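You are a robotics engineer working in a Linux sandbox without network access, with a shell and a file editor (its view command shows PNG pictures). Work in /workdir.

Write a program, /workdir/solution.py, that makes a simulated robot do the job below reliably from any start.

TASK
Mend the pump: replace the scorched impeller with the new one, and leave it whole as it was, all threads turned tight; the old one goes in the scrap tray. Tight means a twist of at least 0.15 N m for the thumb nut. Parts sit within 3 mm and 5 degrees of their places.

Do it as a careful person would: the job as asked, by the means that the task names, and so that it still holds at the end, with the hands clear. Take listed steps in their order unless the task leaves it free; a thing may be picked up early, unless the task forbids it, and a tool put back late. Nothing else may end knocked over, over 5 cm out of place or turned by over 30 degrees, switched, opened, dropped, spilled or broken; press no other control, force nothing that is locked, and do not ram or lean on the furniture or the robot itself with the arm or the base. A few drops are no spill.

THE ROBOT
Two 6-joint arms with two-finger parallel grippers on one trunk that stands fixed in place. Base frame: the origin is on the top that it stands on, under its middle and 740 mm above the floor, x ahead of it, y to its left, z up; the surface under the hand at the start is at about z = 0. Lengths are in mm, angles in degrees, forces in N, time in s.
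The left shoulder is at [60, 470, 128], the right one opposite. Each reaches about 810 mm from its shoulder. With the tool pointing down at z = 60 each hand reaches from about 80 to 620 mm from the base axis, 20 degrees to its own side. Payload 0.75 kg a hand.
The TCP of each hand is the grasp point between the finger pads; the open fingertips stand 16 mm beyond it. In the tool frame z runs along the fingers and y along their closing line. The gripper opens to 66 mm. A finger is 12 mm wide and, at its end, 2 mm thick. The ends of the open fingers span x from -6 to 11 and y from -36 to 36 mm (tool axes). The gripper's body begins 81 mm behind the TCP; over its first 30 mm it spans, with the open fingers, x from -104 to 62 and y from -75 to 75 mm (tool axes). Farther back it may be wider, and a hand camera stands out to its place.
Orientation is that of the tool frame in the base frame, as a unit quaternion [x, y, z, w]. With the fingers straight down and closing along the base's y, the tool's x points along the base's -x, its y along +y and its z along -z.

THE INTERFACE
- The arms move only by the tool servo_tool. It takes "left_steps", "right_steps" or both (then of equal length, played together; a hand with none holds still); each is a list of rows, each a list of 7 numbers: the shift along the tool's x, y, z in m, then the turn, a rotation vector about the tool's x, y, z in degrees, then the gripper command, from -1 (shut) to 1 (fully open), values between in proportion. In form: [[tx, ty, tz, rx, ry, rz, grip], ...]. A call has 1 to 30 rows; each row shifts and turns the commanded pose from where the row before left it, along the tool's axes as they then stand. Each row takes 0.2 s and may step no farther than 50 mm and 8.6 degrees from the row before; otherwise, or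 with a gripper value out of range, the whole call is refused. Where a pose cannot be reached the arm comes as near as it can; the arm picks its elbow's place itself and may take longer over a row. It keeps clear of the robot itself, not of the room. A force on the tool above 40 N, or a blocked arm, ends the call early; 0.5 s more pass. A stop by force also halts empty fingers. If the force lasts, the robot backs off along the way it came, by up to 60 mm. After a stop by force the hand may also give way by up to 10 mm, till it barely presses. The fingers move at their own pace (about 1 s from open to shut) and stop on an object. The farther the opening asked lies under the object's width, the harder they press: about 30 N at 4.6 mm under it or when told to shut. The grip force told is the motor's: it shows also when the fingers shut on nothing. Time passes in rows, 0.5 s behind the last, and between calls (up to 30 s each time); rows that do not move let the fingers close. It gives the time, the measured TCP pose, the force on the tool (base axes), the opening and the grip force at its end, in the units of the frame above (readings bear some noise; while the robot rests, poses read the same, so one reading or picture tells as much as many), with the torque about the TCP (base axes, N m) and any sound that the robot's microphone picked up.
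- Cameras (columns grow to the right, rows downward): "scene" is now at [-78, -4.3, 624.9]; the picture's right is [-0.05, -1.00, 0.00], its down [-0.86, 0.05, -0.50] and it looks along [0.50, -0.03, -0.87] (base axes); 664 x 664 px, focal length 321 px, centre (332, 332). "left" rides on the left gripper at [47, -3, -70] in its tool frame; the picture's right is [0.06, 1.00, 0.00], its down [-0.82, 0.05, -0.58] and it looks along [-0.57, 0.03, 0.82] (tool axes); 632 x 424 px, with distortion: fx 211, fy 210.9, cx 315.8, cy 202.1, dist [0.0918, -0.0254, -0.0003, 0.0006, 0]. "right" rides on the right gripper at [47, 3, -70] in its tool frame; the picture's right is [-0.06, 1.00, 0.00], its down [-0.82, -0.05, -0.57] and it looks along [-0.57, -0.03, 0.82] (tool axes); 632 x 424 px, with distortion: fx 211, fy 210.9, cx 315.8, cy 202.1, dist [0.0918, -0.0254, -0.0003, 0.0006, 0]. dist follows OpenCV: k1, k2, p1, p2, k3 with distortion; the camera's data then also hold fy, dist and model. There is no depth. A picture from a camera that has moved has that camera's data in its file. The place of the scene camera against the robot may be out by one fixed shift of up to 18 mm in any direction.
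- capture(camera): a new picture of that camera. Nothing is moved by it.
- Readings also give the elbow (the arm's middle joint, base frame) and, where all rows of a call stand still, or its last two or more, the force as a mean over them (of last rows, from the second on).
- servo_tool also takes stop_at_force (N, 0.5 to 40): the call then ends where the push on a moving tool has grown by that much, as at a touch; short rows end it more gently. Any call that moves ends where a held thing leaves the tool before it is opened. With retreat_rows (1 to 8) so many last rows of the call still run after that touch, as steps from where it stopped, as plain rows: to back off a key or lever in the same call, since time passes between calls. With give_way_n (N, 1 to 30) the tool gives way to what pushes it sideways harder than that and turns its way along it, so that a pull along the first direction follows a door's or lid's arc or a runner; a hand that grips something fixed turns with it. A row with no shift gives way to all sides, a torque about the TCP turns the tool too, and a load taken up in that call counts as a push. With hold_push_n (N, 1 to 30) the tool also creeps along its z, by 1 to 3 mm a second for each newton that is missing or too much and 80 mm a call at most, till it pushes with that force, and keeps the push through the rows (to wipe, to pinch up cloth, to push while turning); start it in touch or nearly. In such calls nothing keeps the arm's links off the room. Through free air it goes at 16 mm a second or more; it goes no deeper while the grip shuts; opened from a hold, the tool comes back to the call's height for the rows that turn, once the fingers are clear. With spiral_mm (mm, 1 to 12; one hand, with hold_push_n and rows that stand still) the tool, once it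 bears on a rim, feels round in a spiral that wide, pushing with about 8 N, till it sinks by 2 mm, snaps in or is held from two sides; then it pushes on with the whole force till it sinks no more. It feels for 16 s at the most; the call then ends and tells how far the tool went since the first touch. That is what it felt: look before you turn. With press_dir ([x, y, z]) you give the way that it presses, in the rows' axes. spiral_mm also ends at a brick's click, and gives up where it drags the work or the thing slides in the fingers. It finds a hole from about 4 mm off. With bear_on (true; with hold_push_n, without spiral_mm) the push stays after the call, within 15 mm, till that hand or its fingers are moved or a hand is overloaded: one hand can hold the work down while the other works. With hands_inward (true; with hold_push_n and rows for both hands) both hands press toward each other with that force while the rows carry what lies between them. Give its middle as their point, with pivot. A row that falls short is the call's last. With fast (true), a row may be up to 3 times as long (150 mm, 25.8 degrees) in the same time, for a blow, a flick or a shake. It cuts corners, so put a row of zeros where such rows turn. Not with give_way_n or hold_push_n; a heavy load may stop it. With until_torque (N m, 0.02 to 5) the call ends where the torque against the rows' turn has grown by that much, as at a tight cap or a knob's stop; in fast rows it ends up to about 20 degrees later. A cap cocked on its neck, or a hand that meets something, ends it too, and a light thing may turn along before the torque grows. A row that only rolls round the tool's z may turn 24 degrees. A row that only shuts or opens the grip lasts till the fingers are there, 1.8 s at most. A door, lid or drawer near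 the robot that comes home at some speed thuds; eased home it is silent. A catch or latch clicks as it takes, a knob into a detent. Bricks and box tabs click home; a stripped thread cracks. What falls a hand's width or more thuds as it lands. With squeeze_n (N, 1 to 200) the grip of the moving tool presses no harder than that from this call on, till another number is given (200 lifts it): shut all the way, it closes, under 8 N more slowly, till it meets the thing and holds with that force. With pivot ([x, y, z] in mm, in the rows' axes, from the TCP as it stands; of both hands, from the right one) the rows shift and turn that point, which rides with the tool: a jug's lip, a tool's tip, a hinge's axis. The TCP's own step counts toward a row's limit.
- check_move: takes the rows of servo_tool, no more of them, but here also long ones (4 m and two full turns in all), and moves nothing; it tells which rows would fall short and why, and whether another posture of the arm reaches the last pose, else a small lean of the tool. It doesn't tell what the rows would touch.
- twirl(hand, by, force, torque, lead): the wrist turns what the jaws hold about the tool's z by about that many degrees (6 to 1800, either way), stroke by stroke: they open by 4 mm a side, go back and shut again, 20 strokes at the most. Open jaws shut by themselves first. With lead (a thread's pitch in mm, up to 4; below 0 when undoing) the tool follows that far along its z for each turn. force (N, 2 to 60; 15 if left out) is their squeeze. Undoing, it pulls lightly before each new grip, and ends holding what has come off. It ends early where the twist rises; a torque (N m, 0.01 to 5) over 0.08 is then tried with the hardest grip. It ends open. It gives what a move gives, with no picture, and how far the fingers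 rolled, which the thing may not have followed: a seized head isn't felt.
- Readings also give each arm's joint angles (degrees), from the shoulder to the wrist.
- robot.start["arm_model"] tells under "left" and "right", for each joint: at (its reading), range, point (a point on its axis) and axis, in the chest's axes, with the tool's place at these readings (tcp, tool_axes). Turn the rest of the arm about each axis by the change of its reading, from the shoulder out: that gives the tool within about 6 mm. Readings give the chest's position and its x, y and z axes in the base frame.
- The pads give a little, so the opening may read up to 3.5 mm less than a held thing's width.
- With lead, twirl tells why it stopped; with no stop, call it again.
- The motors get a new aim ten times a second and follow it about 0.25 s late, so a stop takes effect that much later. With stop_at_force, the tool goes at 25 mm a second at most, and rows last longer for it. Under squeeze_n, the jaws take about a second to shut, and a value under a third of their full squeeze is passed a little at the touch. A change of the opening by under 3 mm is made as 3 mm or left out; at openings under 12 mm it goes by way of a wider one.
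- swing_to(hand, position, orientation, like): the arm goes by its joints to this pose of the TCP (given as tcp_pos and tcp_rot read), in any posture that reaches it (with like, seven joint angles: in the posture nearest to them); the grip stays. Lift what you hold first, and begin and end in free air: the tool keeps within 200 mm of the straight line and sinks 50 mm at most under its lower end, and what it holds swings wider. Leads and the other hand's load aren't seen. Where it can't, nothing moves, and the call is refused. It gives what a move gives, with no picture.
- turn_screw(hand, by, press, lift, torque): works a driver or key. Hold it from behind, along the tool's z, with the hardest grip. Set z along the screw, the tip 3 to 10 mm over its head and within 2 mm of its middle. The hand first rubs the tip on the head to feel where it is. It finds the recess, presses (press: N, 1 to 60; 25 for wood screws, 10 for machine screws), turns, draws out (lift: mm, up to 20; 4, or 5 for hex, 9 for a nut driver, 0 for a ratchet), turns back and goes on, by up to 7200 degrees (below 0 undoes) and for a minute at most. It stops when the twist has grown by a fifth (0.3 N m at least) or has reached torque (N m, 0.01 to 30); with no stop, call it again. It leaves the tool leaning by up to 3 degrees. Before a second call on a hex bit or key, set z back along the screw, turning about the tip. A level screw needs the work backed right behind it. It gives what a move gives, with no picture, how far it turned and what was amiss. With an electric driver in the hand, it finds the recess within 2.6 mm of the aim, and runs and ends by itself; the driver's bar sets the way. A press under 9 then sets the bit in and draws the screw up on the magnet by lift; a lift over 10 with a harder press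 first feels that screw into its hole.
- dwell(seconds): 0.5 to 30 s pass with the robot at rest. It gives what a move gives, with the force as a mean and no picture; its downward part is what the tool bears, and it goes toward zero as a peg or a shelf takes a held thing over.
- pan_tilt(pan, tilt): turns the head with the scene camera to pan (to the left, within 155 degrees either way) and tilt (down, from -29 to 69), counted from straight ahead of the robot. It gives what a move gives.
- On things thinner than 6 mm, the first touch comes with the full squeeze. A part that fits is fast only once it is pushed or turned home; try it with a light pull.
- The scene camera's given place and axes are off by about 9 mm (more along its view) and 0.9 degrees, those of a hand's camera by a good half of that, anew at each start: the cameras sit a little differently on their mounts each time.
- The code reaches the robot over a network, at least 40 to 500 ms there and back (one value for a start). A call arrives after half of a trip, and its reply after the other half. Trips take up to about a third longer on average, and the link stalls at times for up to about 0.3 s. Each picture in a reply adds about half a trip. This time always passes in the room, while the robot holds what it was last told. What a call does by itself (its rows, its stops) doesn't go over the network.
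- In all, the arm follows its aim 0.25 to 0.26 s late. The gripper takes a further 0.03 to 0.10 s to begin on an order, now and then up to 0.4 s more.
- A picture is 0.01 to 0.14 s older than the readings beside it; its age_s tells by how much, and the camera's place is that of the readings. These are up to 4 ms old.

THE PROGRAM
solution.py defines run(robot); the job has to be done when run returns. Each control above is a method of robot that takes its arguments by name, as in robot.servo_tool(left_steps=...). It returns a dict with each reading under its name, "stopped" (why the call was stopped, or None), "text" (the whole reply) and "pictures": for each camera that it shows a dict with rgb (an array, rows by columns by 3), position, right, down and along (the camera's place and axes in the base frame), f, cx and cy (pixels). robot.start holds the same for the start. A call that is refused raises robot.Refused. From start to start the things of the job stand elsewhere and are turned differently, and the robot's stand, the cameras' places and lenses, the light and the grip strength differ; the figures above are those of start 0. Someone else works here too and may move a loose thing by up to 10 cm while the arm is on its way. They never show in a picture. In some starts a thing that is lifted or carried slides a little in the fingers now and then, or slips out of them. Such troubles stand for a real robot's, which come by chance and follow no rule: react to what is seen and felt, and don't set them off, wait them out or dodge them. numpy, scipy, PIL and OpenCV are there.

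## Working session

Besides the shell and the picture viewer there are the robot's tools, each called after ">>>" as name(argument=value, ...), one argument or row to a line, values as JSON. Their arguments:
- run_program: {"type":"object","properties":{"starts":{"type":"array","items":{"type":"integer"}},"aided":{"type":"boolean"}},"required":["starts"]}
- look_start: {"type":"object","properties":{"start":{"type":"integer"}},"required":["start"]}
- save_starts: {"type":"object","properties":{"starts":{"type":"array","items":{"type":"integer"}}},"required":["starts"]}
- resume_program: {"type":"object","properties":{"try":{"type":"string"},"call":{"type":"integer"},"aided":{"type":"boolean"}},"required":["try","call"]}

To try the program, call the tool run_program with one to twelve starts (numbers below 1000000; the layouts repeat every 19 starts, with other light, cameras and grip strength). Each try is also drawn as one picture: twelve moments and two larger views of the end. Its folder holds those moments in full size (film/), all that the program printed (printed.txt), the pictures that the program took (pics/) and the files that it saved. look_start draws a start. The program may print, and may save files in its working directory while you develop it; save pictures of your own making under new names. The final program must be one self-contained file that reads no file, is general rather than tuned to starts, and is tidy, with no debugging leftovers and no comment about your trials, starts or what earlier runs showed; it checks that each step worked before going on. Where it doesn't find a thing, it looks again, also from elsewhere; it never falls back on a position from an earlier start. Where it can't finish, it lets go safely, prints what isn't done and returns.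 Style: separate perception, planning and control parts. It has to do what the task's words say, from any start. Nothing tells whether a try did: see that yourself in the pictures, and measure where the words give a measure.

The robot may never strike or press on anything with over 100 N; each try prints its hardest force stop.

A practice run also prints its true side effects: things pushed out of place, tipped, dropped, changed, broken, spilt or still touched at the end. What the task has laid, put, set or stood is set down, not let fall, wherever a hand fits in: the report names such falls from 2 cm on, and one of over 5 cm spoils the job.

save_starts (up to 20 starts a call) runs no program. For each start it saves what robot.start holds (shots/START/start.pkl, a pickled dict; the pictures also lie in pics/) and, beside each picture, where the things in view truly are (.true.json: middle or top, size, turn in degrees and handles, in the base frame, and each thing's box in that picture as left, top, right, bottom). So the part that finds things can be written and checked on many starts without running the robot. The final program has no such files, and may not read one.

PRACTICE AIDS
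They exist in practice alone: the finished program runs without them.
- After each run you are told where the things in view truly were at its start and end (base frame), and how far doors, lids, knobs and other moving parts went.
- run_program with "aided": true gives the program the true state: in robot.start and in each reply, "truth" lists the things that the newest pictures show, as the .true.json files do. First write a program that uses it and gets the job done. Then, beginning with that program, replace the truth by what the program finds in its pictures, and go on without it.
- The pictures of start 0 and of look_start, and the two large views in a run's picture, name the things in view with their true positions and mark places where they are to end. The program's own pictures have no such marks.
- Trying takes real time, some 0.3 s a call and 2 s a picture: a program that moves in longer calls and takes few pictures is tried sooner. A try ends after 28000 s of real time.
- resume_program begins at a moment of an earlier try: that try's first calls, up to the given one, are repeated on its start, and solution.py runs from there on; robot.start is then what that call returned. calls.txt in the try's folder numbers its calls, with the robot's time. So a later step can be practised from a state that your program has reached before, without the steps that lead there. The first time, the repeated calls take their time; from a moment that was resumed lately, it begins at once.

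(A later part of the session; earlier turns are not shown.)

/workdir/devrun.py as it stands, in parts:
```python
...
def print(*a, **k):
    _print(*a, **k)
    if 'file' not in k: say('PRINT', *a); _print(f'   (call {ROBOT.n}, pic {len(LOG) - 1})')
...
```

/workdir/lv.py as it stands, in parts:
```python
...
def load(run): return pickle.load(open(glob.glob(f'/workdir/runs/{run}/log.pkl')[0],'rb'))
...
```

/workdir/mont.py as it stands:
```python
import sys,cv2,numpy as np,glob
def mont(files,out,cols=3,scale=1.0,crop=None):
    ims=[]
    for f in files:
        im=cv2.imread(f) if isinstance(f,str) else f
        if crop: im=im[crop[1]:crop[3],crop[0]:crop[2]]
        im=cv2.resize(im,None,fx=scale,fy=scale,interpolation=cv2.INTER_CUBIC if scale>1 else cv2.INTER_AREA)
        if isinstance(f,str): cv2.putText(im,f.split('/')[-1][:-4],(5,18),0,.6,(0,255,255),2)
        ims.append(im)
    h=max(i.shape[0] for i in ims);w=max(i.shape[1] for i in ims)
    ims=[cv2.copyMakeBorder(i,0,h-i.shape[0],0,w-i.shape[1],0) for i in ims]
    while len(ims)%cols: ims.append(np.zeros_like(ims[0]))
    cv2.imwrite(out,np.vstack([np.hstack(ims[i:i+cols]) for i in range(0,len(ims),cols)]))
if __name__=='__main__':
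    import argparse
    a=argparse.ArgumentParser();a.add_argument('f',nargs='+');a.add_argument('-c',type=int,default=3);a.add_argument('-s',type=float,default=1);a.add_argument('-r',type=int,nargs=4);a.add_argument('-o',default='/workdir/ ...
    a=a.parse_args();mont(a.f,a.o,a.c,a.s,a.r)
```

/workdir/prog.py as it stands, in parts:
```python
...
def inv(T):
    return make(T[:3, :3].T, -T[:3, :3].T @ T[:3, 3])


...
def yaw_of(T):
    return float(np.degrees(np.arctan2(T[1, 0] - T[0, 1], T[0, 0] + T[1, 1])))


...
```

```bash
cd /workdir && cat > ins.sh <<'E'
#!/bin/bash
# compact view of insert steps: ins.sh RUN stepindex
awk -v s=$2 '/=====/{on=($5==s)} on' runs/$1/trace.txt | awk '/INSERT/{p=1} p' | grep -E 'INSERT|load|push|PRINT|REPLY' | sed -E 's/ +/ /g; s/tip \[[^]]*\]//; s/gap.*//' | awk '/load/{printf "%s ", $0; next} {sub(/^\[[^]]*\]/,""); print}' | cut -c1-200
E
chmod +x ins.sh; for r in 22 23 36; do echo == $r; ./ins.sh 022_start$r 6; done
```

```text
== 22
 INSERT
[281 t506 p80] load [ 0.02 2.89 127.6 ] tilt 1.0 [285 t509 p81] load [ 0.03 -0.24 123.34] tilt 0.4 [287 t511 p82] load [ 0.15 -0.15 112.07] tilt 0.3  push [-0.08 0.08 -3. ] [-0. -0. -0.] r  F[0.6 1. 2
[289 t512 p83] load [ 0.09 -0.77 109.01] tilt 0.1  push [-0.04 0.39 -3. ] [-0. -0. -0.] r  F[0.2 1. 1.5] 
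[291 t514 p84] load [ 0.39 -0.38 106.42] tilt 0.7  push [-0.2 0.19 -3. ] [ 0.06 -0. -0. ] r  F[-0.6 0.9 5.4] 
[293 t515 p85] load [ 0.79 0.36 103.01] tilt 0.2  push [-0.4 -0.18 -1. ] [-0. -0. -0.] r  F[-0.3 1. 8.7] 
[295 t516 p86] load [ 0.49 0.39 102.93] tilt 0.2  push [-0.24 -0.19 -3. ] [-0. -0. -0.] r  F[-2.2 -1.2 10.7] 
[297 t517 p87] load [ -0.78 0.16 101.36] tilt 0.3  push [ 0.39 -0.08 -3. ] [-0. -0. -0.] r  F[-3.1 -4. 17.4] 
[299 t518 p88] load [ -0.83 0.15 101.43] tilt 0.1  PRINT the new impeller sticks 12.1 mm over its seat; trying again
 INSERT
[302 t523 p89] load [ -0.19 -0.69 125.35] tilt 0.4 [306 t526 p90] load [ -0.47 -0.24 123.43] tilt 0.2 [308 t529 p91] load [ -0. 0.41 112.67] tilt 0.1  push [ 0. -0.2 -3. ] [-0. -0. -0.] r  F[0.2 0.6 0
[310 t530 p92] load [ -0.19 -0.11 109.74] tilt 0.2  push [ 0.09 0.06 -3. ] [-0. -0. -0.] r  F[0.7 0.7 0.9] 
[312 t531 p93] load [ 0.12 0.19 107.05] tilt 0.9  push [-0.06 -0.1 -3. ] [ 0.07 0.02 -0. ] r  F[-0.3 0.6 1.4] 
[314 t532 p94] load [ -0.07 -0.14 103.5 ] tilt 0.6  push [ 0.04 0.07 -3. ] [-0. 0.01 -0. ] r  F[-1. -0.8 6.8] 
[316 t533 p95] load [ -0.05 0.05 102.14] tilt 0.6  push [ 0.03 -0.02 -3. ] [-0. -0. -0.] r  F[-4.3 -2.1 16.1] 
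[318 t534 p96] load [ -0.72 0.13 101.65] tilt 0.3  PRINT the new impeller sticks 12.3 mm over its seat; trying again
 INSERT
[321 t539 p97] load [ 1.01 -0.63 125.76] tilt 0.5 [327 t544 p98] load [ -0.98 0.95 123.34] tilt 0.5 [329 t546 p99] load [ 0.08 -0.64 110.12] tilt 0.4  push [-0.04 0.32 -3. ] [-0. -0. -0.] r  F[-0.1 0.
[331 t548 p100] load [ 0.56 -0.47 107.02] tilt 0.5  push [-0.28 0.23 -3. ] [-0. -0. -0.] r  F[0.8 0.9 1.7] 
[333 t549 p101] load [ 0.38 -0.51 104.77] tilt 0.6  push [-0.19 0.25 -3. ] [ 0.03 -0. -0. ] r  F[-1.3 -0.8 4.7] 
[335 t550 p102] load [ 0.37 -0.08 102.6 ] tilt 0.5  push [-0.19 0.04 -3. ] [ 0.01 -0. -0. ] r  F[ 0.3 -0.1 1.5] 
[337 t551 p103] load [-0.7 0.02 98.37] tilt 0.5  push [ 0.35 -0.01 -3. ] [-0. -0. -0.] r  F[-1. 0.7 2.1] 
[339 t552 p104] load [-0.53 -0.11 95.8 ] tilt 0.6  push [ 0.27 0.06 -3. ] [ 0.02 -0. -0. ] r  F[-2.2 -1.5 2.6] 
[341 t553 p105] load [-0.27 0.11 91.91] tilt 0.8  push [ 0.13 -0.06 -3. ] [ 0.04 -0. -0. ] r  F[-3.9 -3.6 11.9] 
[343 t554 p106] load [-0.15 0.12 90.92] tilt 0.8  push [ 0.08 -0.06 -3. ] [ 0.03 -0. -0. ] r  F[-3.5 -3.8 16.4] 
[345 t555 p107] load [-0.16 0.15 90.67] tilt 0.8  REPLY None ['heard: snap']
 push [ 0.08 -0.08 -3. ] [-0. 0.06 -0. ] r  F[-4.4 -5.1 20. ] 
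[347 t556 p108] load [-0.3 -0.07 89.64] tilt 0.3 
== 23
 INSERT
[379 t613 p85] load [ 0.9 -0.06 125.71] tilt 0.6 [381 t614 p86] load [ -0.51 -0.15 123.76] tilt 0.4 [383 t617 p87] load [ -0.68 -1.69 112.45] tilt 0.3  push [ 0.34 0.85 -3. ] [-0. -0. -0.] l  F[-0.1 -
[385 t618 p88] load [ -0.9 -1.42 109.28] tilt 0.3  push [ 0.45 0.71 -3. ] [-0. -0. -0.] l  F[0.3 0. 1.2] 
[387 t619 p89] load [ -0.93 0.58 103.38] tilt 0.3  push [ 0.47 -0.29 -1. ] [-0. -0. -0.] l  F[-0.4 0.2 1.2] 
[389 t620 p90] load [ -0.82 0.66 103.02] tilt 0.2  push [ 0.41 -0.33 -1. ] [-0. -0. -0.] l  F[-0.7 0.8 0.7] 
[391 t621 p91] load [ -0.73 0.65 102.73] tilt 0.2  push [ 0.37 -0.32 -1. ] [-0. -0. -0.] l  F[-1.1 0.6 0.5] 
[393 t622 p92] load [ -0.36 0.1 102.4 ] tilt 0.3  push [ 0.18 -0.05 -3. ] [-0. -0. -0.] l  F[-1.6 1. 5.7] 
[395 t624 p93] load [ 0.09 -0.75 101.43] tilt 0.3  push [-0.05 0.37 -3. ] [-0. -0. -0.] l  F[-1.2 1.5 14.1] 
[397 t625 p94] load [ -0.1 -0.73 101.53] tilt 0.3  PRINT the new impeller sticks 12.2 mm over its seat; trying again
 INSERT
[400 t630 p95] load [ 0.91 -0.15 123.43] tilt 0.3 [405 t634 p96] load [ -0.09 -0.11 123.1 ] tilt 0.6 [407 t636 p97] load [ -1.35 0.28 113.82] tilt 0.2  push [ 0.68 -0.13 -3. ] [-0. -0. -0.] l  F[ 1.3 
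[409 t637 p98] load [ -1.26 -0.1 112.45] tilt 0.2  push [ 0.63 0.05 -3. ] [-0. -0. -0.] l  F[ 2.8 -4.5 0.2] 
[411 t638 p99] load [ -0.97 -0.79 110.19] tilt 0.4  push [ 0.48 0.4 -3. ] [-0. -0. -0.] l  F[ 1.9 -4.8 1.4] 
[413 t639 p100] load [ -1.68 0.48 105.57] tilt 0.5  push [ 0.84 -0.24 -1. ] [-0. -0. -0.] l  F[ 1.8 -0.3 -0.4] 
[415 t641 p101] load [ -1.37 0.43 105.66] tilt 0.6  push [ 0.69 -0.21 -1. ] [ 0.03 -0. -0. ] l  F[ 0.5 -0.6 0.1] 
[417 t642 p102] load [ -1.32 0.37 105.84] tilt 0.6  push [ 0.66 -0.18 -1. ] [ 0.02 -0. -0. ] l  F[-0.2 -0.5 -0.2] 
[419 t643 p103] load [ -0.07 0.16 106.02] tilt 0.8  push [ 0.03 -0.08 -3. ] [ 0.09 -0. -0. ] l  F[-0.1 -0.7 0.8] 
[421 t644 p104] load [ 0.38 -0.44 105.93] tilt 1.1  push [-0.19 0.22 -3. ] [ 0.16 -0. -0. ] l  F[ 0.5 -2.4 1. ] 
[423 t645 p105] load [ 0.58 -0.86 104.09] tilt 1.6  push [-0.29 0.43 -1. ] [ 0.32 -0. -0. ] l  F[ 1.1 -1.6 0.1] 
[425 t646 p106] load [ 1.26 -0.01 102.92] tilt 1.3  push [-0.63 -0. -1. ] [ 0.21 0. -0. ] l  F[-0.6 -0.3 -0.1] 
[427 t647 p107] load [ 1.04 -0.2 102.74] tilt 1.2  push [-0.52 0.1 -1. ] [ 0.19 -0. -0. ] l  F[-0.7 3.4 -0.4] 
[429 t648 p108] load [ 0.83 0.79 103.23] tilt 0.8  push [-0.41 -0.4 -1. ] [ 0.05 -0. -0. ] l  F[-1.3 1.6 -0.7] 
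[431 t650 p109] load [ 0.78 0.74 103.25] tilt 0.8  push [-0.39 -0.37 -1. ] [ 0.06 -0. -0. ] l  F[-0.8 1.3 0.5] 
[433 t651 p110] load [ 0.79 0.71 103.16] tilt 0.8  push [-0.39 -0.36 -1. ] [ 0.03 -0. -0. ] l  F[-0.3 1.9 0.5] 
[435 t652 p111] load [ 0.28 0.01 103.12] tilt 0.9  push [-0.14 -0.01 -3. ] [ 0.08 -0. -0. ] l  F[0.3 1.2 4.5] 
[437 t653 p112] load [ 0.26 -1.77 103.07] tilt 1.4  push [-0.14 0.88 -1. ] [ 0.2 0.06 -0. ] l  F[-0.9 1.5 7.5] 
[439 t654 p113] load [ 0.15 -1.74 102.99] tilt 1.5  push [-0.08 0.87 -1. ] [0.18 0.13 0.01] l  F[ 0.7 -1. 0.6] 
[441 t655 p114] load [-0.9 0.13 98.96] tilt 0.5  push [ 0.45 -0.06 -3. ] [-0. -0. 0.] l  F[ 0.8 -1.2 1.9] 
[443 t656 p115] load [-0.55 0.05 96.46] tilt 0.5  push [ 0.27 -0.02 -3. ] [-0. -0. 0.] l  F[-0.7 1.7 1.6] 
[445 t658 p116] load [-0.38 -0.28 95.04] tilt 0.6  push [ 0.19 0.14 -3. ] [-0. -0. 0.] l  F[ 0.3 -1.4 7.2] 
[447 t659 p117] load [-0.32 -0.03 90.98] tilt 0.6  push [ 0.16 0.02 -3. ] [ 0.01 -0. -0. ] l  F[-0.4 0.4 9.3] 
[449 t660 p118] load [-0.27 -0.29 90.89] tilt 0.6  push [ 0.14 0.15 -3. ] [ 0.03 -0. 0.01] l  F[-2.7 4.6 9.7] 
[451 t661 p119] load [-0.28 -0.3 90.86] tilt 0.7  push [ 0.14 0.15 -3. ] [ 0.04 -0. 0.01] l  F[-2.3 3.5 15.2] 
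[453 t662 p120] load [-0.25 -0.28 90.8 ] tilt 0.7  push [ 0.12 0.14 -3. ] [ 0.05 -0. 0.02] l  F[-2.7 5.7 20. ] 
[455 t663 p121] load [-0.21 -0.28 90.61] tilt 0.8  REPLY None ['heard: snap']
 push [ 0.1 0.31 -3. ] [ 0.09 -0. 0.01] l  F[-3. 5. 21.8] 
[457 t664 p122] load [-0.35 -0.06 89.71] tilt 0.7 
== 36
 INSERT
[297 t638 p86] load [ -2.04 1.13 122.45] tilt 1.6 [302 t643 p87] load [ 0.39 0.05 123.2 ] tilt 0.2 [304 t646 p88] load [ -0.21 -0.89 113.71] tilt 0.0  push [ 0.1 0.45 -3. ] [-0. -0. -0.] l  F[ 0.3 -1.
[306 t648 p89] load [ -0.42 -0.17 108.96] tilt 0.3  push [ 0.21 0.09 -3. ] [-0. -0. -0.] l  F[ 0.6 -1.7 1.6] 
[308 t650 p90] load [ -0.68 0.08 106.08] tilt 0.9  push [ 0.34 -0.04 -3. ] [ 0.02 0.07 -0. ] l  F[ 0.8 -1.8 2.3] 
[310 t652 p91] load [ -0.37 -0.36 105.53] tilt 1.0  push [ 0.18 0.18 -3. ] [-0. 0.13 -0. ] l  F[-0.8 1.2 5.5] 
[312 t654 p92] load [ -0.07 -0.99 102.56] tilt 1.1  push [ 0.03 0.5 -1. ] [ 0.06 0.11 -0. ] l  F[ 0. -1.2 12.1] 
[314 t656 p93] load [ -0.1 -0.96 102.4 ] tilt 0.7  PRINT the new impeller sticks 13.1 mm over its seat; trying again
 INSERT
[317 t662 p94] load [ 0.67 0.6 125.04] tilt 0.8 [320 t665 p95] load [ 0.32 -0.46 122.97] tilt 0.3 [322 t668 p96] load [ -0.14 0.17 114.16] tilt 0.2  push [ 0.07 -0.09 -3. ] [-0. -0. -0.] l  F[ 0.2 -3.
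[324 t670 p97] load [ 0.27 -0.42 113.05] tilt 0.1  push [-0.14 0.21 -3. ] [-0. -0. -0.] l  F[ 0.9 -3.6 0. ] 
[326 t672 p98] load [ 0.15 -0.09 109.1 ] tilt 0.3  push [-0.07 0.04 -3. ] [-0. -0. -0.] l  F[ 2.4 -3.4 -0.1] 
[328 t673 p99] load [ 0.12 0.1 107.65] tilt 0.6  push [-0.06 -0.05 -3. ] [-0. 0.02 -0. ] l  F[ 1.1 -4. 1.1] 
[330 t675 p100] load [ 0.32 -0.24 105.37] tilt 1.4  push [-0.16 0.12 -3. ] [ 0.15 0.14 -0. ] l  F[ 1.6 -3.9 0.7] 
[332 t677 p101] load [ 0.4 -0.36 103.58] tilt 1.6  push [-0.2 0.18 -3. ] [ 0.21 0.16 -0. ] l  F[-0.3 -1.1 -0.1] 
[334 t679 p102] load [ 0.17 -0.54 103.24] tilt 1.7  push [-0.09 0.27 -3. ] [ 0.27 0.15 -0. ] l  F[ 1.2 -1.6 0.2] 
[336 t681 p103] load [ 0.17 -0.28 102.93] tilt 1.6  push [-0.09 0.14 -3. ] [ 0.22 0.15 -0. ] l  F[ 0. -1.2 5.1] 
[338 t683 p104] load [ -0.09 -0.3 102.3 ] tilt 1.6  push [ 0.04 0.15 -3. ] [ 0.21 0.16 -0. ] l  F[-1.4 1.3 4.4] 
[340 t684 p105] load [ -0.19 -0.09 102.22] tilt 1.5  push [ 0.09 0.05 -3. ] [ 0.19 0.14 -0. ] l  F[-1. 1.1 10.4] 
[342 t686 p106] load [ -0.7 -0.24 101.62] tilt 1.4  push [ 0.35 0.13 -3. ] [ 0.12 0.16 -0. ] l  F[-0.1 0.8 2. ] 
[344 t688 p107] load [-0.51 -0.2 97.01] tilt 1.1  push [ 0.25 0.11 -3. ] [0.07 0.1 0.01] l  F[-0.6 -2.2 1.8] 
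[346 t690 p108] load [-0.43 -0.17 93.67] tilt 1.2  push [ 0.21 0.09 -3. ] [0.13 0.08 0.01] l  F[-2. 3.8 3.6] 
[348 t692 p109] load [-0.39 0.17 91.67] tilt 0.6  push [ 0.2 -0.08 -3. ] [-0. -0. 0.01] l  F[-2.3 2. 7. ] 
[350 t694 p110] load [-0.28 -0.11 91.34] tilt 0.7  push [ 0.14 0.05 -3. ] [ 0.02 -0. -0. ] l  F[-2.8 4.1 10.9] 
[352 t696 p111] load [-0.33 -0.11 91.27] tilt 0.5  push [ 0.16 0.06 -3. ] [-0. -0. 0.01] l  F[-3.6 6.7 18.4] 
[354 t697 p112] load [-0.32 -0.11 91.18] tilt 0.6  push [ 0.16 0.48 -3. ] [ 0.02 -0. 0.02] l  F[-2.9 4.1 20.6] 
[356 t699 p113] load [-0.56 0.17 90.38] tilt 0.9  push [ 0.28 -0.08 -3. ] [ 0.1 -0. 0.02] l  F[-4.1 5. 21.9] 
[358 t701 p114] load [-0.58 0.17 90.56] tilt 0.9  push [ 0.29 -0.08 -3. ] [ 0.11 -0. 0.02] l  F[-6.2 7. 25.9] 
[360 t703 p115] load [-0.57 0.14 90.54] tilt 1.1  push [-0.01 0.43 -3. ] [ 0.17 -0. 0.03] l  F[-6.4 9.6 26. ] 
[362 t705 p116] load [-0.63 0.13 90.6 ] tilt 1.2  push [-0.03 1.09 -3. ] [ 0.22 -0. 0.01] l  F[-6.5 8.6 32. ] 
[364 t707 p117] load [-0.61 0.13 90.69] tilt 1.2  PRINT the new impeller has not snapped on; trying again
 INSERT
[368 t715 p118] load [ -1.46 -0.32 123.55] tilt 1.3 [374 t721 p119] load [ 0.28 -0.64 124.48] tilt 0.6 [376 t724 p120] load [ -1.16 0.02 114.05] tilt 0.1  push [ 0.58 0. -3. ] [-0. -0. -0.] l  F[ 1. -
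[378 t726 p121] load [ -1. -0.15 111.45] tilt 1.2  push [ 0.5 0.08 -3. ] [ 0.14 0.07 -0. ] l  F[ 0.2 -1.2 1.1] 
[380 t728 p122] load [ -0.74 -0.5 109.22] tilt 1.5  push [ 0.36 0.26 -3. ] [ 0.18 0.15 -0. ] l  F[-1.1 1.8 -1.5] 
[382 t730 p123] load [ -0.33 0.42 102.87] tilt 0.8  push [ 0.17 -0.21 -3. ] [-0. 0.08 -0. ] l  F[-1.9 2.4 2. ] 
[384 t732 p124] load [ -0.32 0.19 102.43] tilt 0.8  push [ 0.16 -0.09 -3. ] [-0. 0.07 -0. ] l  F[-3.4 3. 7.8] 
[386 t734 p125] load [ -0.37 -0.13 102.08] tilt 0.7  push [ 0.18 0.07 -3. ] [-0. 0.03 -0. ] l  F[-2.4 3.1 15. ] 
[388 t736 p126] load [ -0.79 -0.31 101.61] tilt 0.8  PRINT the new impeller sticks 12.3 mm over its seat; trying again
 INSERT
[391 t742 p127] load [ 0.24 0.87 127.49] tilt 0.8 [393 t744 p128] load [ -1.3 -0.05 122.81] tilt 0.0 [395 t747 p129] load [ 0.9 0.69 113.25] tilt 0.3  push [-0.45 -0.35 -3. ] [-0. -0. -0.] l  F[ 0.1 -
[397 t749 p130] load [ 1.21 0.35 111.48] tilt 0.3  push [-0.6 -0.18 -3. ] [-0. -0. -0.] l  F[ 1.8 -1.1 1.6] 
[399 t751 p131] load [ 1.46 -0.27 109.21] tilt 1.3  push [-0.73 0.12 -3. ] [ 0.18 0.03 -0. ] l  F[-1.1 1.6 0.5] 
[401 t753 p132] load [ 1.2 0.2 104.87] tilt 1.8  push [-0.6 -0.11 -1. ] [ 0.29 0.18 -0. ] l  F[-1.1 1. -0.5] 
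[403 t754 p133] load [ 1.31 0.45 103.83] tilt 1.2  push [-0.65 -0.23 -1. ] [ 0.07 0.15 -0. ] l  F[0.5 0.1 0.5] 
[405 t756 p134] load [ -0.02 0.4 103.09] tilt 0.7  push [ 0.01 -0.2 -3. ] [-0. 0.06 -0.01] l  F[-0.5 1.5 3.9] 
[407 t758 p135] load [-0.87 0.2 98.06] tilt 0.5  push [ 0.44 -0.09 -3. ] [-0. -0. -0.01] l  F[-0.2 0.2 1.1] 
[409 t760 p136] load [-0.5 0.04 96.51] tilt 0.9  push [ 0.25 -0.02 -3. ] [-0.03 0.06 -0. ] l  F[-0.2 0.8 2.2] 
[411 t762 p137] load [-0.42 -0.1 94.34] tilt 1.0  push [ 0.21 0.05 -3. ] [-0.03 0.1 -0. ] l  F[-0.3 1.3 6.3] 
[413 t764 p138] load [-0.3 -0.05 91.65] tilt 1.0  REPLY None ['heard: snap']
 push [ 0.15 0.02 -3. ] [-0.06 0.06 -0. ] l  F[-2.9 4.3 13.3] 
[415 t766 p139] load [-0.55 0.02 90.43] tilt 0.4 
```

```bash
cd /workdir && cat > t18.py <<'E'
import pickle,numpy as np,prog as P,sys,collections,glob
np.set_printoptions(precision=2,suppress=True,linewidth=200)
D=pickle.load(open('ins.pkl','rb'))
C={}
for d in D:
    if d['name']!='new impeller': continue
    rel=P.inv(d['pump']['pose'])@d['load']['pose']
    if rel[2,3]>104 or d['run']=='022_start20': continue
    if d['run'] not in C: C[d['run']]={c[0]:c for c in pickle.load(open(f"runs/{d['run']}/calls.pkl",'rb'))}
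    c=C[d['run']][d['l']['n']];F=c[3].get(d['l']['cam']+'_wrist_force')
    cam=P.inv(d['pump']['pose'])@d['load']['cam'];a=np.degrees(np.arctan2(cam[1,3],cam[0,3]))
    T=[t for t in d['l']['truth'] if 'centre' in t and 'new' in t['name']][0]
    print(d['run'],d['i'],d['l']['cam'][0],'cam %4.0f'%a,rel[:3,3],'yaw %4.0f'%P.yaw_of(rel),F,T['centre'],T['yaw'],T['tilt'],'leave' if 'leave' in d['l']['where'] else '')
E
python t18.py
```

```text
021_start0 96 l cam -171 [ -0.12  -0.46 102.4 ] yaw   90 None [280.0, 20.0, 109.0] 1.0 1 
021_start0 97 l cam -172 [ -0.59  -0.09 100.94] yaw   90 None [279.0, 20.0, 108.0] 1.0 1 
021_start0 98 l cam -172 [-0.55 -0.2  98.97] yaw   90 None [279.0, 20.0, 106.0] 1.0 1 
021_start0 99 l cam -172 [-0.52 -0.31 97.87] yaw   90 None [279.0, 20.0, 105.0] 1.0 1 
021_start0 100 l cam -172 [-0.56 -0.34 97.56] yaw   90 None [279.0, 20.0, 105.0] 1.0 1 
021_start0 101 l cam -172 [-0.52 -0.32 95.1 ] yaw   90 None [279.0, 20.0, 102.0] 1.0 1 
021_start0 102 l cam -172 [-0.33 -0.29 91.55] yaw   90 None [279.0, 20.0, 99.0] 1.0 1 
021_start0 103 l cam -173 [-0.28 -0.29 91.43] yaw   90 None [279.0, 20.0, 99.0] 1.0 2 
021_start0 104 l cam -173 [-0.29 -0.29 91.36] yaw   90 None [279.0, 20.0, 99.0] 1.0 2 
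021_start0 105 l cam -174 [-0.29 -0.28 91.01] yaw   90 None [279.0, 20.0, 99.0] 1.0 2 
021_start0 106 l cam -174 [-0.25 -0.31 90.83] yaw   90 None [279.0, 20.0, 98.0] 1.0 2 
021_start0 107 l cam -174 [-0.3  -0.28 90.81] yaw   90 None [279.0, 20.0, 98.0] 1.0 2 
021_start0 108 l cam -175 [-0.39 -0.26 90.63] yaw   90 None [279.0, 20.0, 98.0] 1.0 2 
021_start0 109 l cam -176 [-0.28  0.08 90.17] yaw   90 None [279.0, 20.0, 98.0] 1.0 0 leave
021_start2 85 r cam   -6 [  0.62  -0.6  101.73] yaw -180 None [278.0, -131.0, 109.0] -180.0 1 
021_start2 86 r cam   -6 [ 0.9  -0.4  99.67] yaw -179 None [278.0, -131.0, 106.0] -180.0 0 
021_start2 87 r cam   -6 [ 0.83 -0.26 96.62] yaw -180 None [278.0, -131.0, 103.0] -180.0 0 
021_start2 88 r cam   -5 [ 0.63 -0.   93.24] yaw -180 None [278.0, -131.0, 100.0] -180.0 1 
021_start2 89 r cam   -5 [ 0.59  0.09 91.67] yaw -180 None [278.0, -131.0, 99.0] -180.0 1 
021_start2 90 r cam   -5 [ 0.59  0.17 91.35] yaw -180 None [278.0, -131.0, 99.0] -180.0 0 
021_start2 91 r cam   -6 [ 0.68  0.25 91.37] yaw -180 None [278.0, -131.0, 99.0] -180.0 0 
021_start2 92 r cam   -6 [ 0.84  0.29 91.28] yaw -180 None [278.0, -131.0, 99.0] -180.0 0 
021_start2 93 r cam   -7 [ 0.47  0.03 89.92] yaw -180 None [278.0, -131.0, 98.0] -180.0 0 
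021_start2 94 r cam   -7 [ 0.09  0.26 89.82] yaw -179 None [278.0, -131.0, 98.0] -180.0 0 leave
022_start22 85 r cam -178 [  0.79   0.36 103.01] yaw  180 None [279.0, -133.0, 110.0] -90.0 1 
022_start22 86 r cam -178 [  0.49   0.39 102.93] yaw  180 None [279.0, -133.0, 110.0] -90.0 1 
022_start22 87 r cam -178 [ -0.78   0.16 101.36] yaw  180 None [277.0, -134.0, 108.0] -90.0 1 
022_start22 88 r cam -177 [ -0.83   0.15 101.43] yaw  180 None [277.0, -134.0, 108.0] -90.0 1 
022_start22 94 r cam -177 [ -0.07  -0.14 103.5 ] yaw  180 None [278.0, -134.0, 110.0] -90.0 1 
022_start22 95 r cam -177 [ -0.05   0.05 102.14] yaw  180 None [278.0, -134.0, 109.0] -90.0 1 
022_start22 96 r cam -178 [ -0.72   0.13 101.65] yaw  180 None [278.0, -134.0, 109.0] -90.0 1 
022_start22 102 r cam -178 [  0.37  -0.08 102.6 ] yaw  180 None [279.0, -134.0, 109.0] -90.0 1 
022_start22 103 r cam -178 [-0.7   0.02 98.37] yaw  180 None [278.0, -134.0, 105.0] -90.0 1 
022_start22 104 r cam -178 [-0.53 -0.11 95.8 ] yaw  180 None [278.0, -134.0, 103.0] -90.0 1 
022_start22 105 r cam -178 [-0.27  0.11 91.91] yaw -180 None [277.0, -133.0, 100.0] -90.0 1 
022_start22 106 r cam -178 [-0.15  0.12 90.92] yaw -180 None [277.0, -133.0, 99.0] -90.0 1 
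022_start22 107 r cam -178 [-0.16  0.15 90.67] yaw -180 None [277.0, -133.0, 99.0] -90.0 1 
022_start22 108 r cam -177 [-0.3  -0.07 89.64] yaw  180 None [277.0, -134.0, 98.0] -90.0 0 
022_start22 109 r cam -178 [-0.33  0.31 89.9 ] yaw -180 None [277.0, -134.0, 98.0] -90.0 0 leave
022_start23 89 l cam -175 [ -0.93   0.58 103.38] yaw  180 None [278.0, 25.0, 111.0] -88.0 1 
022_start23 90 l cam -175 [ -0.82   0.66 103.02] yaw  180 None [278.0, 25.0, 111.0] -88.0 1 
022_start23 91 l cam -175 [ -0.73   0.65 102.73] yaw  180 None [279.0, 25.0, 110.0] -88.0 1 
022_start23 92 l cam -175 [ -0.36   0.1  102.4 ] yaw  180 None [279.0, 25.0, 110.0] -88.0 1 
022_start23 93 l cam -174 [  0.09  -0.75 101.43] yaw  180 None [279.0, 24.0, 109.0] -88.0 1 
022_start23 94 l cam -174 [ -0.1   -0.73 101.53] yaw  180 None [279.0, 24.0, 109.0] -88.0 1 
022_start23 106 l cam -176 [  1.26  -0.01 102.92] yaw  180 None [281.0, 25.0, 110.0] -88.0 1 
022_start23 107 l cam -176 [  1.04  -0.2  102.74] yaw  180 None [280.0, 25.0, 110.0] -88.0 1 
022_start23 108 l cam -176 [  0.83   0.79 103.23] yaw  180 None [280.0, 26.0, 111.0] -88.0 1 
022_start23 109 l cam -176 [  0.78   0.74 103.25] yaw  180 None [280.0, 25.0, 111.0] -88.0 1 
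022_start23 110 l cam -176 [  0.79   0.71 103.16] yaw  180 None [280.0, 25.0, 111.0] -88.0 1 
022_start23 111 l cam -176 [  0.28   0.01 103.12] yaw  180 None [280.0, 25.0, 110.0] -88.0 1 
022_start23 112 l cam -174 [  0.26  -1.77 103.07] yaw  180 None [280.0, 23.0, 110.0] -88.0 2 
022_start23 113 l cam -174 [  0.15  -1.74 102.99] yaw  179 None [280.0, 23.0, 110.0] -88.0 2 
022_start23 114 l cam -176 [-0.9   0.13 98.96] yaw  179 None [279.0, 25.0, 106.0] -88.0 1 
022_start23 115 l cam -176 [-0.55  0.05 96.46] yaw  179 None [279.0, 25.0, 104.0] -88.0 1 
022_start23 116 l cam -176 [-0.38 -0.28 95.04] yaw  179 None [279.0, 24.0, 103.0] -88.0 1 
022_start23 117 l cam -176 [-0.32 -0.03 90.98] yaw  180 None [279.0, 25.0, 99.0] -88.0 1 
022_start23 118 l cam -176 [-0.27 -0.29 90.89] yaw  179 None [279.0, 24.0, 99.0] -88.0 1 
022_start23 119 l cam -176 [-0.28 -0.3  90.86] yaw  179 None [279.0, 24.0, 99.0] -88.0 1 
022_start23 120 l cam -176 [-0.25 -0.28 90.8 ] yaw  179 None [279.0, 24.0, 99.0] -88.0 1 
022_start23 121 l cam -176 [-0.21 -0.28 90.61] yaw  179 None [279.0, 24.0, 99.0] -88.0 1 
022_start23 122 l cam -177 [-0.35 -0.06 89.71] yaw  179 None [279.0, 25.0, 98.0] -88.0 1 
022_start23 123 l cam -175 [ 0.15  0.07 89.87] yaw  180 None [279.0, 24.0, 98.0] -88.0 0 leave
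022_start27 93 l cam -173 [ -0.81   0.25 102.58] yaw  180 None [276.0, 23.0, 110.0] -180.0 1 
022_start27 94 l cam -173 [ -0.6    0.19 101.63] yaw  180 None [276.0, 23.0, 109.0] -180.0 1 
022_start27 95 l cam -172 [ -0.18  -0.62 100.99] yaw  180 None [276.0, 22.0, 109.0] -180.0 1 
022_start27 96 l cam -173 [ -0.19  -0.63 100.95] yaw  180 None [276.0, 22.0, 109.0] -180.0 1 
022_start27 103 l cam -175 [ -0.25   0.05 103.41] yaw  180 None [276.0, 23.0, 111.0] -180.0 1 
022_start27 104 l cam -175 [  0.11   0.78 102.03] yaw  180 None [276.0, 23.0, 110.0] -180.0 1 
022_start27 105 l cam -175 [  0.18   0.62 101.41] yaw  180 None [277.0, 23.0, 109.0] -180.0 2 
022_start27 106 l cam -175 [  0.13  -0.07 101.12] yaw  180 None [277.0, 23.0, 109.0] -180.0 2 
022_start27 107 l cam -175 [ -0.28  -0.26 100.45] yaw  180 None [276.0, 22.0, 108.0] -180.0 2 
022_start27 108 l cam -175 [-0.24 -0.14 97.23] yaw  180 None [276.0, 23.0, 105.0] -180.0 2 
022_start27 109 l cam -176 [-0.26  0.13 96.61] yaw  179 None [276.0, 23.0, 104.0] 180.0 2 
022_start27 110 l cam -176 [-0.23  0.16 96.2 ] yaw  179 None [276.0, 23.0, 104.0] 180.0 2 
022_start27 111 l cam -175 [-0.12 -0.26 95.05] yaw  179 None [276.0, 22.0, 103.0] 180.0 2 
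022_start27 112 l cam -175 [-0.05 -0.25 92.03] yaw  179 None [276.0, 22.0, 100.0] 180.0 1 
022_start27 113 l cam -175 [-0.14 -0.19 91.09] yaw  179 None [276.0, 22.0, 99.0] 180.0 1 
022_start27 114 l cam -175 [-0.17 -0.19 91.01] yaw  179 None [276.0, 22.0, 99.0] 180.0 1 
022_start27 115 l cam -175 [-0.2  -0.27 90.85] yaw  180 None [276.0, 22.0, 99.0] -180.0 1 
022_start27 116 l cam -176 [-0.23 -0.25 90.82] yaw  180 None [276.0, 22.0, 99.0] -180.0 1 
022_start27 117 l cam -176 [-0.28 -0.08 89.81] yaw  180 None [276.0, 22.0, 98.0] -180.0 1 
022_start27 118 l cam -176 [-0.28 -0.07 89.72] yaw  180 None [276.0, 22.0, 98.0] -180.0 0 
022_start27 119 l cam -176 [-0.29 -0.04 89.76] yaw  179 None [276.0, 22.0, 98.0] -180.0 0 
022_start27 120 l cam -177 [-0.24  0.01 89.64] yaw  179 None [276.0, 22.0, 98.0] -180.0 0 
022_start27 121 l cam -177 [-0.22 -0.04 89.68] yaw  179 None [276.0, 22.0, 98.0] -180.0 0 
022_start27 122 l cam -169 [ 2.21 -3.38 90.04] yaw  180 None [275.0, 25.0, 98.0] -180.0 0 leave
022_start28 97 l cam -180 [  0.21  -0.21 103.94] yaw -180 None [276.0, 18.0, 111.0] -177.0 1 
022_start28 98 l cam  180 [  0.86   0.3  103.48] yaw -180 None [276.0, 19.0, 111.0] -177.0 1 
022_start28 99 l cam  180 [  0.99   0.86 102.14] yaw -180 None [276.0, 19.0, 110.0] -177.0 1 
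022_start28 100 l cam -180 [  1.14  -0.16 102.17] yaw -180 None [276.0, 18.0, 110.0] -177.0 2 
022_start28 101 l cam -180 [  1.09   0.03 101.9 ] yaw -180 None [276.0, 18.0, 110.0] -177.0 2 
022_start28 102 l cam -179 [  0.46  -0.51 101.6 ] yaw -180 None [275.0, 18.0, 109.0] -177.0 2 
022_start28 103 l cam -179 [-0.34 -0.16 97.85] yaw -180 None [275.0, 18.0, 106.0] -177.0 2 
022_start28 104 l cam -179 [-0.33 -0.29 95.81] yaw -180 None [275.0, 18.0, 104.0] -177.0 2 
022_start28 105 l cam -179 [-0.18 -0.1  91.05] yaw -180 None [275.0, 18.0, 99.0] -177.0 1 
022_start28 106 l cam -178 [-0.11 -0.25 90.92] yaw -180 None [275.0, 18.0, 99.0] -177.0 1 
022_start28 107 l cam -179 [-0.17 -0.26 90.67] yaw -180 None [275.0, 18.0, 99.0] -177.0 0 
022_start28 108 l cam -179 [-0.13 -0.27 90.62] yaw -180 None [275.0, 18.0, 99.0] -177.0 0 
022_start28 109 l cam -179 [-0.21 -0.3  90.68] yaw -180 None [275.0, 18.0, 99.0] -177.0 1 
022_start28 110 l cam -180 [-0.19 -0.31 90.5 ] yaw -180 None [275.0, 18.0, 99.0] -177.0 1 
022_start28 111 l cam  180 [-0.18 -0.   89.49] yaw -180 None [275.0, 18.0, 98.0] -177.0 0 
022_start28 112 l cam -179 [-0.08  0.1  89.84] yaw -180 None [275.0, 18.0, 98.0] -177.0 0 leave
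022_start29 94 l cam -177 [  0.76   0.3  103.36] yaw   90 None [280.0, -32.0, 110.0] 91.0 1 
022_start29 95 l cam -177 [  0.79  -0.02 103.3 ] yaw   90 None [280.0, -32.0, 110.0] 91.0 1 
022_start29 96 l cam -177 [  0.59  -0.15 103.03] yaw   90 None [280.0, -32.0, 110.0] 91.0 1 
022_start29 97 l cam -177 [  0.14  -0.13 102.53] yaw   90 None [280.0, -32.0, 109.0] 91.0 1 
022_start29 98 l cam -178 [ -0.49  -0.12 102.2 ] yaw   90 None [279.0, -32.0, 109.0] 91.0 1 
022_start29 99 l cam -178 [ -0.57  -0.12 102.17] yaw   90 None [279.0, -32.0, 109.0] 91.0 1 
022_start29 100 l cam -178 [ -0.99  -0.32 101.72] yaw   90 None [278.0, -32.0, 108.0] 91.0 1 
022_start29 101 l cam -179 [ -0.98  -0.35 101.8 ] yaw   90 None [278.0, -32.0, 108.0] 91.0 2 
022_start29 102 l cam -179 [ -0.87  -0.32 101.6 ] yaw   90 None [278.0, -32.0, 108.0] 91.0 2 
022_start29 103 l cam -179 [ -1.    -0.31 101.76] yaw   90 None [278.0, -32.0, 108.0] 91.0 2 
022_start29 104 l cam -179 [ -0.99  -0.32 101.74] yaw   90 None [278.0, -32.0, 108.0] 91.0 2 
022_start29 112 l cam -178 [ -0.5   -0.29 102.4 ] yaw   90 None [279.0, -32.0, 109.0] 91.0 2 
022_start29 113 l cam -178 [ -0.72   0.56 102.52] yaw   90 None [279.0, -32.0, 109.0] 91.0 2 
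022_start29 114 l cam -178 [ -0.61   0.02 103.43] yaw   90 None [279.0, -32.0, 110.0] 91.0 2 
022_start29 115 l cam -177 [ -0.48  -0.29 103.63] yaw   90 None [279.0, -32.0, 110.0] 91.0 2 
022_start29 116 l cam -177 [  0.08  -1.75 103.66] yaw   90 None [280.0, -34.0, 110.0] 91.0 2 
022_start29 117 l cam -177 [  0.01  -1.41 103.3 ] yaw   90 None [279.0, -33.0, 110.0] 91.0 2 
022_start29 118 l cam -178 [ -0.69  -0.73 102.35] yaw   90 None [279.0, -33.0, 109.0] 91.0 1 
022_start29 119 l cam -178 [ -0.81  -0.63 102.24] yaw   90 None [279.0, -33.0, 109.0] 91.0 1 
022_start29 120 l cam -178 [ -0.86  -0.54 102.07] yaw   90 None [279.0, -33.0, 109.0] 91.0 1 
022_start29 121 l cam -178 [ -0.93  -0.5  101.99] yaw   90 None [279.0, -33.0, 109.0] 91.0 1 
022_start29 127 l cam -177 [ -0.34  -0.4  103.61] yaw   90 None [279.0, -32.0, 110.0] 91.0 1 
022_start29 128 l cam -177 [  0.07  -1.36 103.43] yaw   90 None [280.0, -33.0, 110.0] 91.0 2 
022_start29 129 l cam -178 [ -0.38   0.18 103.81] yaw   90 None [279.0, -32.0, 110.0] 91.0 2 
022_start29 130 l cam -177 [  0.19  -0.96 103.54] yaw   90 None [280.0, -33.0, 110.0] 91.0 2 
022_start29 131 l cam -177 [ -0.81  -0.67 102.22] yaw   90 None [279.0, -33.0, 109.0] 91.0 2 
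022_start29 132 l cam -178 [-1.07 -0.21 99.33] yaw   90 None [278.0, -32.0, 106.0] 91.0 2 
022_start29 133 l cam -178 [-0.72 -0.05 97.08] yaw   90 None [279.0, -32.0, 104.0] 90.0 1 
022_start29 134 l cam -178 [-0.47 -0.26 93.98] yaw   90 None [279.0, -32.0, 101.0] 90.0 1 
022_start29 135 l cam -178 [-0.36 -0.24 91.57] yaw   90 None [279.0, -32.0, 99.0] 90.0 1 
022_start29 136 l cam -178 [-0.31 -0.26 91.42] yaw   90 None [279.0, -32.0, 99.0] 90.0 1 
022_start29 137 l cam -179 [-0.24 -0.22 91.3 ] yaw   90 None [279.0, -32.0, 99.0] 90.0 2 
022_start29 138 l cam -179 [-0.25 -0.24 91.34] yaw   90 None [279.0, -32.0, 99.0] 90.0 2 
022_start29 139 l cam -179 [-0.29 -0.24 91.36] yaw   90 None [279.0, -32.0, 99.0] 91.0 2 
022_start29 140 l cam -179 [-0.25 -0.24 91.38] yaw   90 None [279.0, -32.0, 99.0] 90.0 2 
022_start29 141 l cam -179 [-0.26 -0.26 91.34] yaw   90 None [279.0, -32.0, 99.0] 90.0 1 
022_start29 142 l cam -179 [-0.31 -0.24 90.82] yaw   90 None [279.0, -32.0, 99.0] 91.0 1 
022_start29 143 l cam -179 [-0.44 -0.08 90.  ] yaw   90 None [278.0, -32.0, 98.0] 91.0 1 
022_start29 144 l cam  180 [-0.   -0.2  90.38] yaw   90 None [279.0, -32.0, 98.0] 91.0 0 leave
022_start33 88 l cam   94 [ -0.67  -0.27 103.53] yaw  -90 None [277.0, 18.0, 112.0] 1.0 0 
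022_start33 89 l cam   94 [ -0.46   0.06 100.42] yaw  -90 None [277.0, 19.0, 109.0] 1.0 0 
022_start33 90 l cam   94 [-0.24  0.03 95.98] yaw  -90 None [278.0, 19.0, 104.0] 1.0 0 
022_start33 91 l cam   94 [-0.25  0.02 93.11] yaw  -90 None [278.0, 19.0, 101.0] 1.0 0 
022_start33 92 l cam   94 [-0.17  0.09 90.36] yaw  -90 None [278.0, 19.0, 99.0] 1.0 0 
022_start33 93 l cam   94 [-0.05 -0.13 90.39] yaw  -90 None [278.0, 18.0, 99.0] 1.0 0 
022_start33 94 l cam   94 [-0.05 -0.09 90.41] yaw  -90 None [278.0, 19.0, 99.0] 1.0 0 
022_start33 95 l cam   94 [-0.04 -0.11 90.37] yaw  -90 None [278.0, 18.0, 99.0] 1.0 0 
022_start33 96 l cam   94 [-0.02 -0.13 90.29] yaw  -90 None [278.0, 18.0, 99.0] 1.0 0 
022_start33 97 l cam   94 [-0.02 -0.12 90.19] yaw  -90 None [278.0, 18.0, 99.0] 1.0 0 
022_start33 98 l cam   95 [-0.06  0.07 89.15] yaw  -90 None [278.0, 19.0, 98.0] 1.0 0 
022_start33 99 l cam   94 [ 0.63  0.52 90.11] yaw  -90 None [278.0, 19.0, 98.0] 1.0 0 leave
022_start36 92 l cam -179 [ -0.07  -0.99 102.56] yaw   -0 None [279.0, 19.0, 109.0] 91.0 2 
022_start36 93 l cam -178 [ -0.1   -0.96 102.4 ] yaw   -0 None [279.0, 19.0, 109.0] 91.0 2 
022_start36 101 l cam  180 [  0.4   -0.36 103.58] yaw   -0 None [280.0, 20.0, 110.0] 91.0 2 
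022_start36 102 l cam  180 [  0.17  -0.54 103.24] yaw   -0 None [279.0, 20.0, 110.0] 91.0 2 
022_start36 103 l cam  179 [  0.17  -0.28 102.93] yaw   -0 None [280.0, 20.0, 110.0] 91.0 2 
022_start36 104 l cam  180 [ -0.09  -0.3  102.3 ] yaw   -0 None [279.0, 20.0, 109.0] 91.0 2 
022_start36 105 l cam  179 [ -0.19  -0.09 102.22] yaw   -0 None [279.0, 20.0, 109.0] 91.0 2 
022_start36 106 l cam  180 [ -0.7   -0.24 101.62] yaw   -0 None [279.0, 20.0, 108.0] 90.0 2 
022_start36 107 l cam  180 [-0.51 -0.2  97.01] yaw   -1 None [279.0, 20.0, 104.0] 90.0 2 
022_start36 108 l cam  179 [-0.43 -0.17 93.67] yaw   -1 None [279.0, 20.0, 101.0] 90.0 2 
022_start36 109 l cam  179 [-0.39  0.17 91.67] yaw   -1 None [279.0, 20.0, 99.0] 90.0 1 
022_start36 110 l cam  180 [-0.28 -0.11 91.34] yaw   -0 None [279.0, 20.0, 99.0] 90.0 1 
022_start36 111 l cam  180 [-0.33 -0.11 91.27] yaw   -1 None [279.0, 20.0, 99.0] 90.0 1 
022_start36 112 l cam  180 [-0.32 -0.11 91.18] yaw   -1 None [279.0, 20.0, 99.0] 90.0 1 
022_start36 113 l cam  179 [-0.56  0.17 90.38] yaw   -1 None [279.0, 20.0, 98.0] 90.0 1 
022_start36 114 l cam  178 [-0.58  0.17 90.56] yaw   -1 None [279.0, 20.0, 98.0] 90.0 1 
022_start36 115 l cam  178 [-0.57  0.14 90.54] yaw   -1 None [279.0, 20.0, 98.0] 90.0 1 
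022_start36 116 l cam  178 [-0.63  0.13 90.6 ] yaw   -1 None [279.0, 20.0, 98.0] 90.0 1 
022_start36 117 l cam  178 [-0.61  0.13 90.69] yaw   -1 None [279.0, 20.0, 98.0] 90.0 1 
022_start36 123 l cam -179 [ -0.33   0.42 102.87] yaw   -0 None [279.0, 20.0, 110.0] 91.0 2 
022_start36 124 l cam -178 [ -0.32   0.19 102.43] yaw    0 None [279.0, 20.0, 109.0] 91.0 2 
022_start36 125 l cam -178 [ -0.37  -0.13 102.08] yaw    0 None [279.0, 20.0, 109.0] 91.0 2 
022_start36 126 l cam -178 [ -0.79  -0.31 101.61] yaw    0 None [279.0, 20.0, 108.0] 91.0 2 
022_start36 133 l cam -179 [  1.31   0.45 103.83] yaw    0 None [281.0, 21.0, 111.0] 91.0 2 
022_start36 134 l cam -179 [ -0.02   0.4  103.09] yaw    1 None [280.0, 20.0, 110.0] 91.0 2 
022_start36 135 l cam -178 [-0.87  0.2  98.06] yaw    1 None [279.0, 20.0, 105.0] 91.0 2 
022_start36 136 l cam -178 [-0.5   0.04 96.51] yaw    0 None [279.0, 20.0, 104.0] 91.0 2 
022_start36 137 l cam -177 [-0.42 -0.1  94.34] yaw    0 None [279.0, 20.0, 102.0] 91.0 2 
022_start36 138 l cam -177 [-0.3  -0.05 91.65] yaw    0 None [279.0, 20.0, 99.0] 91.0 2 
022_start36 139 l cam -178 [-0.55  0.02 90.43] yaw    1 None [279.0, 20.0, 98.0] 91.0 1 
022_start36 140 l cam -178 [ 0.23  0.14 92.11] yaw    0 None [279.0, 20.0, 98.0] 91.0 0 leave
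022_start37 90 l cam    3 [ -0.37  -0.05 103.3 ] yaw   90 None [277.0, 20.0, 112.0] 2.0 0 
022_start37 91 l cam    2 [ -0.3   -0.26 101.07] yaw   90 None [277.0, 20.0, 109.0] 2.0 0 
022_start37 92 l cam    2 [  0.93  -0.33 101.78] yaw   90 None [277.0, 20.0, 109.0] 2.0 0 
022_start37 100 l cam    3 [  0.38  -0.31 103.1 ] yaw   90 None [277.0, 20.0, 110.0] 2.0 0 
022_start37 101 l cam    3 [  1.04  -0.19 101.45] yaw   90 None [277.0, 20.0, 108.0] 2.0 0 
022_start37 102 l cam    4 [ 1.27  0.34 98.11] yaw   90 None [277.0, 20.0, 105.0] 2.0 0 
022_start37 103 l cam    4 [ 1.17  0.32 95.25] yaw   90 None [277.0, 20.0, 102.0] 2.0 0 
022_start37 104 l cam    4 [ 0.07  0.24 92.  ] yaw   90 None [277.0, 20.0, 100.0] 2.0 0 
022_start37 105 l cam    4 [ 0.03  0.05 90.74] yaw   90 None [277.0, 20.0, 99.0] 2.0 0 
022_start37 106 l cam    4 [ 0.17 -0.16 90.56] yaw   90 None [277.0, 20.0, 99.0] 2.0 0 
022_start37 107 l cam    4 [ 0.27 -0.18 90.63] yaw   90 None [277.0, 20.0, 99.0] 2.0 1 
022_start37 108 l cam    5 [ 0.22 -0.22 90.43] yaw   90 None [277.0, 20.0, 99.0] 2.0 1 
022_start37 109 l cam    5 [ 0.13  0.1  89.47] yaw   90 None [277.0, 20.0, 98.0] 2.0 1 
022_start37 110 l cam    6 [ 0.06  0.14 89.35] yaw   90 None [277.0, 20.0, 98.0] 2.0 0 leave
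```

```bash
cd /workdir && python lv.py 022_start22 103 022_start29 132 022_start37 102 022_start33 90 -c 2 -s 6 -r 240 120 400 235; cp v/a.png v/b.png; python lv.py 022_start22 103 022_start29 132 022_start37 102 022_start33 90 -c 2 -s 6 -r 240 120 400 235 -n; python - <<'E'
import cv2,numpy as np
a=cv2.imread('/workdir/v/a.png');cv2.imwrite('/workdir/v/a.png',(255*(a/255.)**.6).astype(np.uint8))
E
```

```text
(no output)
```

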